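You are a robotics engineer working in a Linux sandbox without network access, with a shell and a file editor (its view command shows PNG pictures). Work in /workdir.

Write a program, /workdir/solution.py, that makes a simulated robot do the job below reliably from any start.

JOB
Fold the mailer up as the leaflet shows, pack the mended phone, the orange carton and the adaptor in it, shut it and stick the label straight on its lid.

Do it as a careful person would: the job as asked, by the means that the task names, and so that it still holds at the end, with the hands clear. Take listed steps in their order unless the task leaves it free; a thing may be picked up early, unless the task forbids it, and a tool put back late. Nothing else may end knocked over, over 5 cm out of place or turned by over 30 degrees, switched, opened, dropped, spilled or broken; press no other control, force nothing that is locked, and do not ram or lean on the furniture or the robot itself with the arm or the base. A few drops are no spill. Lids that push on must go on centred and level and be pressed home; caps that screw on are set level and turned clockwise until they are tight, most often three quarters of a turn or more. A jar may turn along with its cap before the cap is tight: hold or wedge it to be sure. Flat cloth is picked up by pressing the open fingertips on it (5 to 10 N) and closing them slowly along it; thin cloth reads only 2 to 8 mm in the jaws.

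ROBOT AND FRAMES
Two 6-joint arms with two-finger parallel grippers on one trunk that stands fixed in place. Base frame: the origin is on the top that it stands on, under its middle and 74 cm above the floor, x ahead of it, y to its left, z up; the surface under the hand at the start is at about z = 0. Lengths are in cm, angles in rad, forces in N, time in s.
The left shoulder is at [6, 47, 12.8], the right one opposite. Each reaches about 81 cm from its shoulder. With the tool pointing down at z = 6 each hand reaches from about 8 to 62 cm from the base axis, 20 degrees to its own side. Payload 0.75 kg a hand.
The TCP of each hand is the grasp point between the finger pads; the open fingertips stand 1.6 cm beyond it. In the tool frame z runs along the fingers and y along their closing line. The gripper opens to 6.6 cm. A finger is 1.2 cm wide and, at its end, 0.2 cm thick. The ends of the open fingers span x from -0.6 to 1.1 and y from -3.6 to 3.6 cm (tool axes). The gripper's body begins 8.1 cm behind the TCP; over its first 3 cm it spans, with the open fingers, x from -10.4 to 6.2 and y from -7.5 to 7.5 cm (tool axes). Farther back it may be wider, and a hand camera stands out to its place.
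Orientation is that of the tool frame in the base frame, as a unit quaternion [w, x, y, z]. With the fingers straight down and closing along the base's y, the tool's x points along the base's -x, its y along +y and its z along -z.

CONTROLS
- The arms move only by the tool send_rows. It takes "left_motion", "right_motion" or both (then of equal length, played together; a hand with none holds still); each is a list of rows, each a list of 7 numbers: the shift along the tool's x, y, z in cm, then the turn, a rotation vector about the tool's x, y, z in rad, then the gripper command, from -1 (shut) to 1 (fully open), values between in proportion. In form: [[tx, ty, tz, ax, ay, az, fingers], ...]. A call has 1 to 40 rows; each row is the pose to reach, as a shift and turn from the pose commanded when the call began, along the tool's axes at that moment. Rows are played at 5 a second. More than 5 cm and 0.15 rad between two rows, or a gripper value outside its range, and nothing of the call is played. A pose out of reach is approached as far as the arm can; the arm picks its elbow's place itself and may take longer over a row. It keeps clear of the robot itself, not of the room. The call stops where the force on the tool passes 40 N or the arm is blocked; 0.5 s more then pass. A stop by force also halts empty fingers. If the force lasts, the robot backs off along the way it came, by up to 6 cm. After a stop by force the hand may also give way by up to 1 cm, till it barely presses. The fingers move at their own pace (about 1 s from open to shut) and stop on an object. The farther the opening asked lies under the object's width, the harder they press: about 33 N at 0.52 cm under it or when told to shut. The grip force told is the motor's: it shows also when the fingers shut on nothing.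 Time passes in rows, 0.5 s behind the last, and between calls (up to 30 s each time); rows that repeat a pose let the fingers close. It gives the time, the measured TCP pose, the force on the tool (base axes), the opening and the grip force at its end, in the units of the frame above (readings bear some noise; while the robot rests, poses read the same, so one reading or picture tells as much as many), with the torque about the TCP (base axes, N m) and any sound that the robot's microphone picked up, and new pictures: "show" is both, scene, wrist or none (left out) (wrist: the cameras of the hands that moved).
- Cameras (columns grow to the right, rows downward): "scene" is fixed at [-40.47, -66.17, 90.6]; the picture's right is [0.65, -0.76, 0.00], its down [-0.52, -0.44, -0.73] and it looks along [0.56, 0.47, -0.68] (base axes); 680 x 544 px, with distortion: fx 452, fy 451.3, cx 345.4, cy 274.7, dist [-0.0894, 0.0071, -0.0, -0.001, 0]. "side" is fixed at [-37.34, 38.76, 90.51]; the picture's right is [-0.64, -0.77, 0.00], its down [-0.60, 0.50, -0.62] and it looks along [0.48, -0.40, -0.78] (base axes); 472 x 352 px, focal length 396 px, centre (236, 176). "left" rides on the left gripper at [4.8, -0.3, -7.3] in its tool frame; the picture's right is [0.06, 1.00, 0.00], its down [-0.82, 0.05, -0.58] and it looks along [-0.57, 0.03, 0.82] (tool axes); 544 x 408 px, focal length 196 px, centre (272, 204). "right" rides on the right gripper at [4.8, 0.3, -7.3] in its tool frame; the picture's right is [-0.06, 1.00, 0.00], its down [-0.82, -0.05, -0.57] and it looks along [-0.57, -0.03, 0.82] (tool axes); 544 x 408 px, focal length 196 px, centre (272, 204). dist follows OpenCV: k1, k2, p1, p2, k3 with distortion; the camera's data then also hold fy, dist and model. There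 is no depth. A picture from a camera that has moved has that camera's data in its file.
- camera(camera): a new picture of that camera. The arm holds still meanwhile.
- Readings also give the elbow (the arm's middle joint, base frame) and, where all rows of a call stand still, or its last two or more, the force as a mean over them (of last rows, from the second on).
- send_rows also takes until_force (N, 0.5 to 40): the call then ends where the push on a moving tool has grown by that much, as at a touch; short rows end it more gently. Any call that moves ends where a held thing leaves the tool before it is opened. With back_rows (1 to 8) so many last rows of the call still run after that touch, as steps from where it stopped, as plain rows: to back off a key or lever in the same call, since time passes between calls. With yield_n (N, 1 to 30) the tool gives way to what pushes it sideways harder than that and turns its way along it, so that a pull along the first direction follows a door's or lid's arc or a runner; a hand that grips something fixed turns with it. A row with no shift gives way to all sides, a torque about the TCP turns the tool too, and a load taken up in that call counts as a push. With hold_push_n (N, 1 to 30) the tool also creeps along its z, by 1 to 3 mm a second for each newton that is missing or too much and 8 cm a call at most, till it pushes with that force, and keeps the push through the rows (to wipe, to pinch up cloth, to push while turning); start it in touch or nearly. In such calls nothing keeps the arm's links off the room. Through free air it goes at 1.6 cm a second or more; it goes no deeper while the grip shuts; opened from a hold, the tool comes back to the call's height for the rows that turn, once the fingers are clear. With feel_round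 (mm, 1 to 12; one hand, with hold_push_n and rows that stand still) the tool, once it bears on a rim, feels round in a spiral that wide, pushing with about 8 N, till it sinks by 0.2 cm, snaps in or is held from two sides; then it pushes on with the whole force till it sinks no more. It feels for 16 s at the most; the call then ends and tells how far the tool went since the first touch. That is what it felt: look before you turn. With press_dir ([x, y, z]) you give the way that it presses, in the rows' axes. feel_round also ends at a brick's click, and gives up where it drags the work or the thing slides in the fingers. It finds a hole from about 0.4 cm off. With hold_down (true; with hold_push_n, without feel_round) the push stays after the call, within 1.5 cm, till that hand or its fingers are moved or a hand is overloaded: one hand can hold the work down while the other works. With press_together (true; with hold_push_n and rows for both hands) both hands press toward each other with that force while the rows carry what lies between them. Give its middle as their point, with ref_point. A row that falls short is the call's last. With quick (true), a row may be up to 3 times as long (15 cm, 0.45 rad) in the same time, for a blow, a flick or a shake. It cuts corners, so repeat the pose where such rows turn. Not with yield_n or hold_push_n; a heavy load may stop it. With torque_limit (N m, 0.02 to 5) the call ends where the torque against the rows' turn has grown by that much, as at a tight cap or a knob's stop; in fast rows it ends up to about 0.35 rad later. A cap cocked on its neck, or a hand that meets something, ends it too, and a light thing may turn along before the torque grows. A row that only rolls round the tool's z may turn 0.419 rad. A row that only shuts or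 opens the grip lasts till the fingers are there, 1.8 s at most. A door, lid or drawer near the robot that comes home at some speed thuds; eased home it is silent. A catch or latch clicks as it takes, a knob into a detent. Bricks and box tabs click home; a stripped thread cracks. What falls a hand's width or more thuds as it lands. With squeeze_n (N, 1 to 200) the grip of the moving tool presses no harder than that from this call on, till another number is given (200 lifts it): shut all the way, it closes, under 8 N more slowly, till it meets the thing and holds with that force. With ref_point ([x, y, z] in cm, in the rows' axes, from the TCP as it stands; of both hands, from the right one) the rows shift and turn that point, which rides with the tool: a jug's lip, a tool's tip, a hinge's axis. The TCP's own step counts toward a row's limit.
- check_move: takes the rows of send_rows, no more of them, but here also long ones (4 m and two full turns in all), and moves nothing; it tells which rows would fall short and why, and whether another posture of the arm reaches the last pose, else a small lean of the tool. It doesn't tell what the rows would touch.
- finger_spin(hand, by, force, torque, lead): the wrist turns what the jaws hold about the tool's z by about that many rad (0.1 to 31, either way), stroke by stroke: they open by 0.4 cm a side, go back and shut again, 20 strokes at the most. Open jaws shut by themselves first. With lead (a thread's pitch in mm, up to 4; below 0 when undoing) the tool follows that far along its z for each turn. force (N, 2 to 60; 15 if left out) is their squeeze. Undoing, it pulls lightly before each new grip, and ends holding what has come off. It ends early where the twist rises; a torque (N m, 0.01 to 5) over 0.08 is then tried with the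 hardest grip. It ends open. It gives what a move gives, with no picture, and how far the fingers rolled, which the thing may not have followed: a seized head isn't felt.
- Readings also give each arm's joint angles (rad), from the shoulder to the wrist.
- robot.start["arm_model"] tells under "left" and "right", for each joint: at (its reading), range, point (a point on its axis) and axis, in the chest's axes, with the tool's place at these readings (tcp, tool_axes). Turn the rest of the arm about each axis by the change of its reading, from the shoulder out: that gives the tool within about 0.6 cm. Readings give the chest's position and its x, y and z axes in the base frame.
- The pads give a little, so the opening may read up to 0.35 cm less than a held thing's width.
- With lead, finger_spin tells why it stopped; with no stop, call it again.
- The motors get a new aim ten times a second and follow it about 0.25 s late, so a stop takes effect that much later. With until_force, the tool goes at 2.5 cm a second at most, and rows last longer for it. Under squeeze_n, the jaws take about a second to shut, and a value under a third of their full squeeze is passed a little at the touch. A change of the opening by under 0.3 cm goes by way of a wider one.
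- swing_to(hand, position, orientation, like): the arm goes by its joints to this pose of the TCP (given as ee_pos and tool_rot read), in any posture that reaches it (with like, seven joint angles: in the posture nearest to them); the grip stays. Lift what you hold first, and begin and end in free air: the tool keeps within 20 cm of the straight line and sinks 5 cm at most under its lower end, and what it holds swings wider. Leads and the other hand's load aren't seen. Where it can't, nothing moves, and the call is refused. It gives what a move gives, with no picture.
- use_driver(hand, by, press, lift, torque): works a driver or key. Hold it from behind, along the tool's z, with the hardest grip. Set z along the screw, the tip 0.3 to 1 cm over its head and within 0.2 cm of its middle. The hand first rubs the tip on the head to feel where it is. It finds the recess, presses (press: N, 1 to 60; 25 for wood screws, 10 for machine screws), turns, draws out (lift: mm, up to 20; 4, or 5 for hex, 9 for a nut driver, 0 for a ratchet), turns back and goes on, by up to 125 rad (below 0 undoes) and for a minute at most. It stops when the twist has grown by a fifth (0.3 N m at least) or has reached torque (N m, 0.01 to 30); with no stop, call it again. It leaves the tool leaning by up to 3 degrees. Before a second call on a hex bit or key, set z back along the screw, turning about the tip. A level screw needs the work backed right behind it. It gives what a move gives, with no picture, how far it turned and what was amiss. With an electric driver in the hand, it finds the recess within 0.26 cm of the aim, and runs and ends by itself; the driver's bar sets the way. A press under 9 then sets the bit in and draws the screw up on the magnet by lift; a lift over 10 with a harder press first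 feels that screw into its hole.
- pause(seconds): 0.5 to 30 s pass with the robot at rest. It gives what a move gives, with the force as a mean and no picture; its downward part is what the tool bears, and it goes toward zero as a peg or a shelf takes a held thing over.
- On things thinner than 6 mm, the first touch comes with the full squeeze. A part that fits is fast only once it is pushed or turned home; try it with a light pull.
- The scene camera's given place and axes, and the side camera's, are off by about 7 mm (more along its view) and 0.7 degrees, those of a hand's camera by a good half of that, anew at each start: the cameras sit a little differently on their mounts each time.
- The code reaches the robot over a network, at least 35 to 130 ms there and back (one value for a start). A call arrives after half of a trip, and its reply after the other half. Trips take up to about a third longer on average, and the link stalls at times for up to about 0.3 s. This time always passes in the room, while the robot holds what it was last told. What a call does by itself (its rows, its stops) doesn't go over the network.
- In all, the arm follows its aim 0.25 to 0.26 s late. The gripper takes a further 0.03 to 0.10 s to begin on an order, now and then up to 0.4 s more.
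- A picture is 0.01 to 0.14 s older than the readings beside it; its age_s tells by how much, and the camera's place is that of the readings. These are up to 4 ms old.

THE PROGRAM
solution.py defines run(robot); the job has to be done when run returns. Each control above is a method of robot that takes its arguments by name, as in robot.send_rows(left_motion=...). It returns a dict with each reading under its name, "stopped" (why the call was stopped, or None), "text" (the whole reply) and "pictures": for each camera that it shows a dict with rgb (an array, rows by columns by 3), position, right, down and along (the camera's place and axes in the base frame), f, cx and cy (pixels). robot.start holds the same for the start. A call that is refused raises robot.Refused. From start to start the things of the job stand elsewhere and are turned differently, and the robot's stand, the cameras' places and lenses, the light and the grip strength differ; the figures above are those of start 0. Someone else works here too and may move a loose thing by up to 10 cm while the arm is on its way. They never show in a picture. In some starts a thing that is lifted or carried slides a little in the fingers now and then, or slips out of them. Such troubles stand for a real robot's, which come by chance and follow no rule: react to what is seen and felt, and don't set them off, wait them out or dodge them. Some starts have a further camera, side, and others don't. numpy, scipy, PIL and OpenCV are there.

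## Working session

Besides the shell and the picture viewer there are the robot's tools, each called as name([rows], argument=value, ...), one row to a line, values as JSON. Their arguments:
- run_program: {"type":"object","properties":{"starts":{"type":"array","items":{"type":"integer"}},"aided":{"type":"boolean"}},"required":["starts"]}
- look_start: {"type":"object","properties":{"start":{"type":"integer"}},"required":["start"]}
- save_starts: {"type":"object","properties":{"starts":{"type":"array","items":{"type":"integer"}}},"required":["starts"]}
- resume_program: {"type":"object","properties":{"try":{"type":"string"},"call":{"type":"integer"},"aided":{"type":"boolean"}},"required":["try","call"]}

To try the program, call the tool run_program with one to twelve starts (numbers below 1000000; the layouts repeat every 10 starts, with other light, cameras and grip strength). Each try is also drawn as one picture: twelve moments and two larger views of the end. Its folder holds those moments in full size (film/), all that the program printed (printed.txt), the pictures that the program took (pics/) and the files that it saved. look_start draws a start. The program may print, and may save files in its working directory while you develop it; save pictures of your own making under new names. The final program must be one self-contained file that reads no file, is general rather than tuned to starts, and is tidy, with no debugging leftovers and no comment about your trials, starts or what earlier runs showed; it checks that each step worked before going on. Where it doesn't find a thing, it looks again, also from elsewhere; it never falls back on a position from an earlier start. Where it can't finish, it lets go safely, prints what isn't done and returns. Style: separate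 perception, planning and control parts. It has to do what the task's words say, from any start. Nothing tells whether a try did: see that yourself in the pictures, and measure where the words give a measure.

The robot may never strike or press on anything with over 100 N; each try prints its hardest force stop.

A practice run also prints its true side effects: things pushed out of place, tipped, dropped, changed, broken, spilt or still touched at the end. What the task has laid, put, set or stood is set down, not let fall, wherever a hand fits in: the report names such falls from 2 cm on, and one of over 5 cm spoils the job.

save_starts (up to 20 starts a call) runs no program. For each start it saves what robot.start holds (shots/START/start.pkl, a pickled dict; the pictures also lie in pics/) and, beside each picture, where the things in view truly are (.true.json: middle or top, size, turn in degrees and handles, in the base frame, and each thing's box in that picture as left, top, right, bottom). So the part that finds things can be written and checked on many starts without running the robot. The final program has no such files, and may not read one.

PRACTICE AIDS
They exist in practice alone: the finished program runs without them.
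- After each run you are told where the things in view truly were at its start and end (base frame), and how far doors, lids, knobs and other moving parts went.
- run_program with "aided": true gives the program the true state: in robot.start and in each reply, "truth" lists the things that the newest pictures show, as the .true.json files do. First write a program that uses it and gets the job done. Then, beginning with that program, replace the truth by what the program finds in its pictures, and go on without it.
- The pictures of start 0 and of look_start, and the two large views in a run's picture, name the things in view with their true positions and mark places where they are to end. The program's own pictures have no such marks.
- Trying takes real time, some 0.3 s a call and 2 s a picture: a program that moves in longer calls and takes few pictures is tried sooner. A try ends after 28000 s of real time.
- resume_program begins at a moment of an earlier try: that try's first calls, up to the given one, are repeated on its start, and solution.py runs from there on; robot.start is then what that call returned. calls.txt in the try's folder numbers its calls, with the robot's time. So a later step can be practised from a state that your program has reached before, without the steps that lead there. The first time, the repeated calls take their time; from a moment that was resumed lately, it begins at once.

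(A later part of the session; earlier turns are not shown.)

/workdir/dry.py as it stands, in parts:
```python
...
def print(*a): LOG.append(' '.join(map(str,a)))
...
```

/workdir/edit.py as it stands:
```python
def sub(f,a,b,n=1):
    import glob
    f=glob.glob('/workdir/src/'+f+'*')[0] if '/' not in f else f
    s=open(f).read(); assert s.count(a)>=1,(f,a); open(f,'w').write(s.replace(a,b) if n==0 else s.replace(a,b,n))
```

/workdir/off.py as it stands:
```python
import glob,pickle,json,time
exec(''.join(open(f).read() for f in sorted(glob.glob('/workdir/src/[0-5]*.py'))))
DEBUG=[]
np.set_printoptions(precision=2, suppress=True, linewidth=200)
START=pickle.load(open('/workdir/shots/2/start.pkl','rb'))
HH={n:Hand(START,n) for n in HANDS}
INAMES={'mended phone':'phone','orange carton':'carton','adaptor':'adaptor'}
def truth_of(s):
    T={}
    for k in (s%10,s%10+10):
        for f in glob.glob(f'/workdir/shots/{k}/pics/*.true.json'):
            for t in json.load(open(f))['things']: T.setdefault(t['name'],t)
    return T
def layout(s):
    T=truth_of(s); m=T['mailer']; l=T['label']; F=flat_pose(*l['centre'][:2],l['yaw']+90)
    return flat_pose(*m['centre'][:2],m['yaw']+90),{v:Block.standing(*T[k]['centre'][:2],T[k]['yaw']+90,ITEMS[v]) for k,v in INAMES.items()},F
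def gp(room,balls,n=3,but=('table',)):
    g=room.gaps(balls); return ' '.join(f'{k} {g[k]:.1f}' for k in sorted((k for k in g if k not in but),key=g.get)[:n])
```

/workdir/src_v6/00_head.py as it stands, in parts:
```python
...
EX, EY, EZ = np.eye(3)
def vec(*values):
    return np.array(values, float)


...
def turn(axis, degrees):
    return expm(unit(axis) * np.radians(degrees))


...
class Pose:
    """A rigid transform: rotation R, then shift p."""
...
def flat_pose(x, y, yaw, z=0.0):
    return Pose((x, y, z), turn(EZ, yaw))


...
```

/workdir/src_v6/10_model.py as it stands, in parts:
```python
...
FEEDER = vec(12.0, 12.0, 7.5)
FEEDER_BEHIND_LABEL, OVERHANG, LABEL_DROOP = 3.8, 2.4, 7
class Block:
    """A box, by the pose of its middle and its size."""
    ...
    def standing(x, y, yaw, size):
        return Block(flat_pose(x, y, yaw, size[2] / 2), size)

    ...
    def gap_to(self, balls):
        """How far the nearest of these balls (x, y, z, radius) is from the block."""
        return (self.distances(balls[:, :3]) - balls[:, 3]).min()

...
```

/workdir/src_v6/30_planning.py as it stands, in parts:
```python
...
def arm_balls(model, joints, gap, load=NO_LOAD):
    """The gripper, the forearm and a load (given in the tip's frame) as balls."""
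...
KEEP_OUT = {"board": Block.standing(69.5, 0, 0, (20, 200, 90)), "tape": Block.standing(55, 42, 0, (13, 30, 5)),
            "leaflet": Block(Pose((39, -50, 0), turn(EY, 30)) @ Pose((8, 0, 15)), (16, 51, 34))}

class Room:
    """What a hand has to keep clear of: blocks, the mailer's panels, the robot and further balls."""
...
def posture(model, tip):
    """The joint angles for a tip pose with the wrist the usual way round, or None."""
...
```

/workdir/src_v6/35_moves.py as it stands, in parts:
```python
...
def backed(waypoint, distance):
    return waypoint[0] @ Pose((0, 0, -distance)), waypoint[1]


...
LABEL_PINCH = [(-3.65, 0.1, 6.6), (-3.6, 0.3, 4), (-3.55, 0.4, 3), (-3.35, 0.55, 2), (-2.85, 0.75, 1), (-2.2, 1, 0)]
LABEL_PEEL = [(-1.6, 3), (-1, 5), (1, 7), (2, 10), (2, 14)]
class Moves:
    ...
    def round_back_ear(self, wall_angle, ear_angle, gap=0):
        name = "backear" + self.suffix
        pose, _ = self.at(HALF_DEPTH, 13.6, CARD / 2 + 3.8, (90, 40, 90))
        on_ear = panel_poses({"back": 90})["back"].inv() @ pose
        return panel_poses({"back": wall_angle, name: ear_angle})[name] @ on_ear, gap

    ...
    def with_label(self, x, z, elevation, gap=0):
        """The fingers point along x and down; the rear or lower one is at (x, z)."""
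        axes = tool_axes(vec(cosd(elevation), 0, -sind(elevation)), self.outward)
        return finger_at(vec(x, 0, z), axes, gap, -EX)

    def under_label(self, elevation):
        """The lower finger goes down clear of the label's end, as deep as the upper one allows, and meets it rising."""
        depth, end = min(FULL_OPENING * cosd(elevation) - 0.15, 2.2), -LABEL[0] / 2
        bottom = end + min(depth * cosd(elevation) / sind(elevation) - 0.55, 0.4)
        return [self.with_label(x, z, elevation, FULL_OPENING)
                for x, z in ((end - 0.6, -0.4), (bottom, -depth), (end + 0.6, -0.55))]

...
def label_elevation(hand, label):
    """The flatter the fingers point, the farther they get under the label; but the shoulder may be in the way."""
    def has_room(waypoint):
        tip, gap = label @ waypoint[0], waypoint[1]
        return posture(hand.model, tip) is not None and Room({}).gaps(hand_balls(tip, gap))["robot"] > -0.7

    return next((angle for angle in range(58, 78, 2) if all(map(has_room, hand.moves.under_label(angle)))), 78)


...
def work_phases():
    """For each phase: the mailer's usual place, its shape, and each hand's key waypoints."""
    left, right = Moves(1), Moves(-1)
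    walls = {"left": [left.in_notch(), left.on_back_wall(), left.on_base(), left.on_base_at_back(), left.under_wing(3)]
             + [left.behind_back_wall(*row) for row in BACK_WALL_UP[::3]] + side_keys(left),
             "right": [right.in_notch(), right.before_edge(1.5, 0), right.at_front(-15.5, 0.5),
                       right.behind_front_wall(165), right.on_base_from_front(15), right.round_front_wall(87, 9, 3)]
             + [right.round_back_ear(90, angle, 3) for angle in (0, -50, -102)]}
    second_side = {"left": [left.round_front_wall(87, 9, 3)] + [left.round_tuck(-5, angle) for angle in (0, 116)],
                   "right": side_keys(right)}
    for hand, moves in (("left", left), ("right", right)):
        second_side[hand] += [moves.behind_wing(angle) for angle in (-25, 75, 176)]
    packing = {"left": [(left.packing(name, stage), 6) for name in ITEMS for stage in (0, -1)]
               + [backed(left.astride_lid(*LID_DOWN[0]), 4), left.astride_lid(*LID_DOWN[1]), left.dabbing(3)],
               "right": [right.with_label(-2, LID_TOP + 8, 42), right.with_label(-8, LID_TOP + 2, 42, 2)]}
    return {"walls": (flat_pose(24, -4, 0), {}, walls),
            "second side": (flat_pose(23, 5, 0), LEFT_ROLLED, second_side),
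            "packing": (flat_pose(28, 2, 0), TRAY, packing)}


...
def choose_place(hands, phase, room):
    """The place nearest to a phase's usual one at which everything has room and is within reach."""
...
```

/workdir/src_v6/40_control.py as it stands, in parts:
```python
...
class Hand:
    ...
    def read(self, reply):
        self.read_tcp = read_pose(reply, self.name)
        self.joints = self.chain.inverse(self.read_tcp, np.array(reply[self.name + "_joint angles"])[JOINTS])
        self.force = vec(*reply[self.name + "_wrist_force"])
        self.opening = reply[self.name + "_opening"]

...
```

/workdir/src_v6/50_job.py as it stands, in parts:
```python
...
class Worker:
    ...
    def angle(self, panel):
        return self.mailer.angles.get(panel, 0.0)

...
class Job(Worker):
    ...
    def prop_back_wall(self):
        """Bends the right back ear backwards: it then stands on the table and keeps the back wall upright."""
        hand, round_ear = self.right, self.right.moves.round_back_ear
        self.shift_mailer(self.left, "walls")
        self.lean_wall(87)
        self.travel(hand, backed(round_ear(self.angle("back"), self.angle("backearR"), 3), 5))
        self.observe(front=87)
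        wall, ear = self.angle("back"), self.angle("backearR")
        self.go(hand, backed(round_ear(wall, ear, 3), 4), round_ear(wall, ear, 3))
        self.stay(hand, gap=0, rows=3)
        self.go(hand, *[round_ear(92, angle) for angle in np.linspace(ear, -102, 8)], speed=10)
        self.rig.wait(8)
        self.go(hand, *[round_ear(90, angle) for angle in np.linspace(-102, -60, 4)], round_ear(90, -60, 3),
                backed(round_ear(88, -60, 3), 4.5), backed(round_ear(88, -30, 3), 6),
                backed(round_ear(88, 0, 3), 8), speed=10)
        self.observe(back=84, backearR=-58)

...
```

```bash
cd /workdir; sed -n 70,140p dry.py; cat > /tmp/k.py <<'E'
exec(open('/workdir/off.py').read())
h=HH['right']; m=h.moves
def leaf(x,y,yaw): return Block(flat_pose(x,y,yaw)@Pose((-9.65,0,0),turn(EY,30))@Pose((4,0,15.3)),(8,42,30.6))
T=leaf(48.8,-48.6,7)
for P in (flat_pose(24.7,-3.9,1),flat_pose(24,-6,0),flat_pose(23,-6,-10)):
  for name,wp in [(f'wall{a}',backed(m.round_back_ear(a,0,3),5)) for a in (60,67,75)]+[('ear-102',m.round_back_ear(92,-102)),('out1',backed(m.round_back_ear(88,-60,3),4.5)),('out2',backed(m.round_back_ear(88,-30,3),6)),('out3',backed(m.round_back_ear(88,0,3),8))]:
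    q=posture(h.model,P@wp[0]); b=arm_balls(h.model,q,wp[1]); print(name,f"{T.gap_to(b):.1f}/{KEEP_OUT['leaflet'].gap_to(b):.1f}",end='  ')
  print()
E
python /tmp/k.py
```

```text
    def add_hand(s,*a): return True
    def fixed_camera(s,v): return Pose()
def locate_item(name,views,mailer,near=None): return W['things'].get(name)
def lies_in_box(name,*a): W['things'].pop(name,None); return True
def locate_label(views,near=None):
    if near is not None and W['job'].right.gap==0: return None
    return W['F']@Pose((0,0,7.5))
def locate_held_label(*a): return 6.8,Pose()
def locate_stuck_label(*a): return Pose()
_sd=Job.set_down
def set_down(self,spot):
    n=self.carried; W['things'][n]=spot; W['target']=n; _sd(self,spot); W['target']=None; W['moved'].append(n[:2])
Job.set_down=set_down
_pk=Job.pick
def pick(self,name):
    W['target']=name; _pk(self,name); W['target']=None
    if W['step'].startswith('pack'): W['things'].pop(name,None)
Job.pick=pick
_pf=slide_for
def slide_for(hand,block,room):
    r=_pf(hand,block,room)
    if r: W['things'][W['target']]=Block(block.pose.shifted(r[2]-(0 if r[1] else 1.6)*unit(r[2])),block.size); W['moved'].append(('draw-' if r[1] else 'nudge-')+W['target'][:2])
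    return r
_sr=slide_route
def slide_route(start,goal,angles,room):
    r=_sr(start,goal,angles,room); e=folded_edges(angles); W['route']=(r,e)
    for p in r: note('slide-feeder',W['things']['feeder'].distances(p@e).min()+.3)
    return r
def dry(seed):
    P,it,F=rand_layout(seed); mid=F@vec(FEEDER_BEHIND_LABEL,0,0); LOG.clear(); t=time.time()
    job=Job(FakeRobot()); W.clear(); W.update(job=job,P=P,F=F,things={**it,'feeder':Block.standing(*mid[:2],F.yaw,FEEDER)},min={},rows=0,moved=[],step='')
    ok=True
    for st in job.steps():
        W['step']=st[0]
        if st[0]=='take the label': W['target']='feeder'
        elif W.get('target')=='feeder': W['target']=None
        try: job.attempt(*st)
        except TROUBLES as e: LOG.append(f'GIVEN UP {st[0]} {e}'); ok=False; break
    bad=sorted(((v,k) for k,v in W['min'].items() if v<0.3))
    _print(seed,'OK' if ok else 'FAIL',f'M {P.p[:2].round(0)} {P.yaw:.0f} F {F.p[:2].round(0)} {F.yaw:.0f}',W['moved'],f'{time.time()-t:.0f}s',
           '; '.join(f'{k[0][:22]}/{k[1]} {v:.1f}' for v,k in bad[:5]),'||',' '.join(dict.fromkeys(LOG))[:400],flush=True)
if __name__=='__main__':
    for s in range(int(sys.argv[1]),int(sys.argv[2])):
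        try: dry(s)
        except Exception: _print(s,'CRASH',traceback.format_exc()[-900:],flush=True)
wall60 -2.3/-1.0  wall67 -1.1/0.9  wall75 1.1/3.1  ear-102 9.1/6.0  out1 0.1/-0.9  out2 1.6/1.1  out3 6.1/7.9  
wall60 -2.0/-0.1  wall67 0.1/1.9  wall75 2.3/4.1  ear-102 6.9/4.1  out1 -1.9/-0.9  out2 0.4/2.0  out3 7.3/8.9  
wall60 2.9/4.6  wall67 5.0/6.6  wall75 7.4/9.0  ear-102 5.2/4.7  out1 1.0/2.9  out2 4.3/6.2  out3 12.6/14.0  
```

```bash
cd /workdir; cat > /tmp/k.py <<'E'
exec(open('/workdir/off.py').read())
m=HH['right'].moves
def rooms():
    for s in range(10):
        P,it,F=layout(s); mid=F@vec(FEEDER_BEHIND_LABEL-OVERHANG/2,0,0)
        yield it,Room({'feeder':Block.standing(*mid[:2],F.yaw,FEEDER+(OVERHANG,0,0))})
for front,extra in ((39,0),(37,0),(39,1),(37,1)):
    KEEP_OUT['leaflet']=Block(Pose((front, -50, 0), turn(EY, 30)) @ Pose((8, 0, 15)), (16, 51, 34))
    ph=work_phases()
    if extra: ph['walls'][2]['right']+=[backed(m.round_back_ear(65,0,3),5),backed(m.round_back_ear(88,-60,3),4.5)]
    for name in ('walls','second side'):
        print(front,extra,name,' '.join(f'{p.p[0]:.0f},{p.p[1]:.0f},{p.yaw:.0f}' for p in (choose_place(HH,ph[name],r) for it,r in rooms())))
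E
python /tmp/k.py; grep -n "def drag_blank" -B32 -A40 src/50_job.py | sed -n 8,75p
```

```text
39 0 walls 24,-4,0 24,-4,0 24,-4,0 24,-4,0 22,-1,5 24,-3,0 24,-4,0 24,-4,0 24,-4,0 24,-4,0
39 0 second side 23,5,0 23,5,0 23,5,0 23,5,0 23,7,0 24,9,0 23,5,0 23,5,0 23,5,0 23,5,0
37 0 walls 23,-3,0 23,-3,0 23,-3,0 23,-3,0 22,-1,5 23,-3,0 23,-3,0 23,-3,0 23,-3,0 23,-3,0
37 0 second side 23,5,0 23,5,0 23,5,0 23,5,0 23,7,0 24,9,0 23,5,0 23,5,0 23,5,0 23,5,0
39 1 walls 22,-4,0 22,-4,0 22,-4,0 22,-4,0 22,-1,5 22,-3,0 22,-4,0 22,-4,0 22,-4,0 22,-4,0
39 1 second side 23,5,0 23,5,0 23,5,0 23,5,0 23,7,0 24,9,0 23,5,0 23,5,0 23,5,0 23,5,0
37 1 walls 21,-5,-5 21,-5,-5 21,-5,-5 21,-5,-5 22,-1,0 21,-3,0 21,-5,-5 21,-5,-5 21,-5,-5 21,-5,-5
37 1 second side 23,5,0 23,5,0 23,5,0 23,5,0 23,7,0 24,9,0 23,5,0 23,5,0 23,5,0 23,5,0
271-
272-    def find_label(self):
273-        for views in self.lookout_views(self.right):
274-            if self.note_label(locate_label(views)):
275-                return
276-        raise Failed("the label is nowhere to be seen")
277-
278-    def note_label(self, label):
279-        """Until the label has been touched, it also tells where its feeder is."""
280-        self.label = label or self.label
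281-        if label and self.feeder_edge is None:
282-            middle = label @ vec(FEEDER_BEHIND_LABEL - OVERHANG / 2, 0, 0)
283-            self.blocks["feeder"] = Block.standing(*middle[:2], label.yaw, FEEDER + (OVERHANG, 0, 0))
284-        return label
285-
286-    # -- bringing the mailer to where it is worked on --
287-
288-    def keep_in_place(self):
289-        """Brings the mailer back if it has been pushed far off."""
290-        if self.phase and not self.mailer.is_near(self.place, 4, 12) and not self.lid_home:
291-            if self.angle("back") < 35 and self.angle("front") < 45:
292-                self.drag_blank(self.phase)
293-            elif self.angle("front") > 55 and not self.carried:
294-                self.shift_mailer(self.holder or self.right, self.phase)
295-
296:    def drag_blank(self, phase):
297-        """Clears the way, and draws the flat blank along with a hand in the notch on either side."""
298-        fixed = Room({"feeder": self.blocks["feeder"]})
299-        places = {name: choose_place(self.rig.hands, each, fixed) for name, each in self.phases.items()}
300-        self.phase, self.place = phase, places[phase]
301-        route = slide_route(self.mailer.pose, places[phase], {}, fixed)
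302-        dragging = {"left": [self.left.moves.in_notch()]}
303-        taken = np.vstack([swept_balls(places[name], *each[1:]) for name, each in self.phases.items()]
304-                          + [swept_balls(pose, {}, dragging) for pose in [self.mailer.pose] + route])
305-        for name in sorted(ITEMS, key=lambda name: name != self.carried):
306-            if name == self.carried or self.block(name).gap_to(taken) < 1.5:
307-                spot = free_spot(self.left, name, taken, self.room(self.left, but=name))
308-                self.pick(name)
309-                self.set_down(spot)
310-        hands = self.rig.hands.values()
311-        leans = {hand: next((lean for lean in (0, 10, 20, 30) if within_reach(
312-            hand, self.mailer.pose @ hand.moves.in_notch(0, 5, lean)[0], 0, fixed)), 40) for hand in hands}
313-        for hand in hands:
314-            self.travel(hand, hand.moves.in_notch(2, 5, leans[hand]))
315-        self.observe()
316-
317-        def both(waypoints, speed):
318-            self.rig.play({hand: hand.line(waypoints(hand), speed) for hand in hands})
319-
320-        def in_notch(hand, place, slack, z):
321-            return place @ hand.moves.in_notch(slack, z, leans[hand])[0], 0
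322-
323-        start = self.mailer.pose
324-        both(lambda hand: [in_notch(hand, start, 1.2, 1)], 12)
325-        both(lambda hand: [in_notch(hand, start, 1.2, -0.3)], 3)
326-        floor = {hand: hand.tip.p[2] - 0.05 for hand in hands}
327-        route = slide_route(start, places[phase], {}, fixed)
328-        both(lambda hand: [in_notch(hand, start, slack, floor[hand]) for slack in (0.6, 0, -0.6)]
329-             + [in_notch(hand, place, -0.6, floor[hand]) for place in route], 15)
330-        both(lambda hand: [in_notch(hand, places[phase], 0.6, 0.5), in_notch(hand, places[phase], 1, 8)], 8)
331-        self.mailer.pose = places[phase]
332-        self.observe()
333-
334-    def shift_mailer(self, hand, phase):
335-        """Slides the mailer along by its front wall."""
336-        room = Room(self.blocks)
```

```bash
cd /workdir; python - <<'E'
exec(open('/workdir/edit.py').read())
sub('30','Pose((39, -50, 0), turn(EY, 30))','Pose((37, -50, 0), turn(EY, 30))')
sub('50','''self.angle("backearR"), 3), 5))''','''self.angle("backearR"), 3), 4.2))''')
sub('50','''backed(round_ear(88, -60, 3), 4.5)''','''backed(round_ear(88, -60, 3), 4)''')
sub('35','''return {"walls": (flat_pose(24, -4, 0), {}, walls),''','''return {"walls": (flat_pose(23, -3, 0), {}, walls),''')
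E
(python dry.py 0 15 > /tmp/d1.txt & python dry.py 15 30 > /tmp/d2.txt; wait); cut -c1-260 /tmp/d1.txt /tmp/d2.txt
```

```text
0 OK M [14. -9.] -5 F [ 29. -43.] -37 ['ad'] 14s  || 
1 OK M [ 22. -13.] 22 F [ 26. -49.] -8 ['ca', 'ad'] 15s take the label/r-trunk -0.8 || 
2 OK M [20. -5.] -12 F [ 24. -47.] 12 ['ad', 'nudge-ca'] 15s take the label/r-trunk -1.3 || 
3 OK M [17. -6.] -11 F [ 26. -46.] 21 ['ad'] 15s take the label/r-trunk -0.7 || 
4 OK M [18. -6.] 0 F [ 29. -34.] 0 ['ph', 'ad', 'nudge-ca'] 17s  || 
5 OK M [17. -6.] -14 F [ 27. -36.] -9 ['ad'] 15s  || 
6 OK M [21. -0.] 37 F [ 28. -48.] -34 ['ph', 'ad', 'nudge-ca'] 18s  || 
7 OK M [ 16. -11.] -2 F [ 24. -40.] 8 ['ph', 'ad'] 15s take the label/r-trunk -0.6; bring the mailer to it/slide-feeder 0.2; bring the mailer to it/mailer-feeder 0.3 || 
8 OK M [ 18. -14.] 34 F [ 24. -50.] 13 ['ad'] 15s take the label/r-trunk -0.7 || 
9 OK M [25. -4.] -28 F [ 26. -40.] 27 ['ad'] 14s take the label/r-trunk -0.9 || 
10 OK M [ 24. -10.] 39 F [ 28. -47.] -29 ['ph', 'ca', 'ad'] 17s  || 
11 OK M [21. -9.] 1 F [ 24. -41.] -1 ['ad'] 15s take the label/r-trunk -0.7 || 
12 OK M [ 22. -13.] 33 F [ 25. -48.] 14 ['ph', 'ad'] 15s take the label/r-trunk -0.6 || 
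13 OK M [ 21. -12.] 24 F [ 30. -50.] 4 ['ad'] 15s take the label/r-trunk 0.2 || 
14 OK M [ 20. -11.] 13 F [ 30. -49.] -40 ['ph', 'ad'] 15s  || 
15 OK M [22. -2.] -13 F [ 27. -33.] -40 ['ca', 'ad'] 31s  || 
16 OK M [17. -6.] -8 F [ 29. -49.] 40 ['ad', 'nudge-ca'] 15s  || 
17 OK M [ 17. -12.] -13 F [ 24. -50.] -21 ['ad'] 14s take the label/r-trunk -0.7 || 
18 OK M [25. -1.] 38 F [ 30. -49.] -10 ['ad'] 15s  || 
19 OK M [22. -8.] 0 F [ 27. -52.] 7 ['ca', 'ad'] 15s take the label/r-trunk -0.8 || 
20 OK M [22. -9.] -17 F [ 30. -52.] 26 ['ad'] 15s  || 
21 OK M [23. -5.] 18 F [ 31. -48.] 30 ['ca', 'ad'] 15s  || 
22 OK M [ 18. -12.] -35 F [ 27. -45.] -24 ['ad'] 15s take the label/r-trunk -0.8 || 
23 FAIL M [19. -6.] -18 F [ 26. -52.] 40 ['ad', 'nudge-ca'] 16s take the label/r-trunk -0.3 || take the label: the right hand cannot reach [ 27.9 -50.4  18.1]. GIVEN UP take the label 4 tries did not do it
24 OK M [ 21. -14.] -14 F [ 23. -43.] -4 ['ad'] 14s take the label/r-trunk -1.4 || 
25 OK M [25. -8.] -28 F [ 23. -43.] -41 ['ad'] 14s take the label/r-trunk 0.3 || 
26 OK M [17. -3.] 17 F [ 27. -47.] 1 [] 13s take the label/r-trunk -1.0 || 
27 OK M [23. -1.] -39 F [ 26. -35.] -24 ['ph', 'ad', 'nudge-ca'] 17s  || 
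28 OK M [18. -6.] 22 F [ 23. -37.] 12 ['ph', 'ad'] 15s take the label/r-trunk -0.7 || 
29 OK M [ 23. -12.] -28 F [ 25. -45.] 18 ['ad'] 14s take the label/r-trunk -0.6 || 
```

```bash
cd /workdir; python - <<'E'
exec(open('/workdir/edit.py').read())
sub('35','''    return next((angle for angle in range(58, 78, 2) if all(map(has_room, hand.moves.under_label(angle)))), 78)
''','''    for elevation in range(58, 78, 2):
        if all(map(has_room, [*hand.moves.under_label(elevation), hand.moves.with_label(*LABEL_PEEL[-1], elevation)])):
            return elevation
    return 78
''')
E
python dry.py 23 24 | cut -c1-200; cat > /tmp/k.py <<'E'
exec(open('/workdir/off.py').read())
h=HH['right']; r=np.random.default_rng(1); bad=0; els=[]
for k in range(150):
    F=flat_pose(r.uniform(22.5,31),r.uniform(-52,-32),r.uniform(-42,42),7.5); el=label_elevation(h,F); els.append(el)
    W=[h.moves.with_label(-5.2,5,el,6.6)]+h.moves.under_label(el)+[h.moves.with_label(x,z,el,g) for x,z,g in LABEL_PINCH]+[h.moves.with_label(x,z,el) for x,z in LABEL_PEEL]
    Q=[posture(h.model,F@w[0]) for w in W]
    g=min(KEEP_OUT['leaflet'].gap_to(arm_balls(h.model,q,w[1])) for q,w in zip(Q,W) if q is not None)
    if any(q is None for q in Q) or g<0.5: print(F.p,round(F.yaw),el,[int(q is None) for q in Q],round(g,1))
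print(np.bincount(els)[58::2])
E
python /tmp/k.py; mv src src_new; cp -r src_v6 src; python dry.py 0 10 | cut -c1-80; rm -r src; mv src_new src
```

```text
23 FAIL M [19. -6.] -18 F [ 26. -52.] 40 ['ad', 'nudge-ca'] 15s take the label/r-trunk -0.3 || take the label: the right hand cannot reach [ 27.9 -50.4  18.1]. GIVEN UP take the label 4 tries did not 
[ 24.85 -48.79   7.5 ] 39 70 [0, 0, 0, 0, 0, 0, 0, 1, 1, 0, 0, 0, 0, 0, 0] 12.8
[ 26.14 -49.55   7.5 ] 39 70 [0, 0, 0, 0, 0, 0, 0, 1, 1, 0, 0, 0, 0, 0, 0] 11.7
[ 25.91 -44.98   7.5 ] 40 62 [0, 0, 0, 0, 0, 0, 0, 1, 1, 0, 0, 0, 0, 0, 0] 12.5
[86  5  6  5  7  5  3  3  4  4 22]
0 OK M [14. -9.] -5 F [ 29. -43.] -37 ['ad'] 14s  || 
1 OK M [ 22. -13.] 22 F [ 26. -49.] -8 ['ca', 'ad'] 15s take the label/r-trunk -
2 OK M [20. -5.] -12 F [ 24. -47.] 12 ['ad', 'nudge-ca'] 13s take the label/r-tr
3 OK M [17. -6.] -11 F [ 26. -46.] 21 ['ad'] 13s take the label/r-trunk -0.7 || 
4 OK M [18. -6.] 0 F [ 29. -34.] 0 ['ph', 'ad', 'nudge-ca'] 18s  || 
5 OK M [17. -6.] -14 F [ 27. -36.] -9 ['ad'] 15s  || 
6 OK M [21. -0.] 37 F [ 28. -48.] -34 ['ph', 'ad', 'nudge-ca'] 17s  || 
7 OK M [ 16. -11.] -2 F [ 24. -40.] 8 ['ph', 'ad'] 15s take the label/r-trunk -0
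8 OK M [ 18. -14.] 34 F [ 24. -50.] 13 ['ad'] 15s take the label/r-trunk -0.7 ||
9 OK M [25. -4.] -28 F [ 26. -40.] 27 ['ad'] 15s take the label/r-trunk -0.9 || 
```

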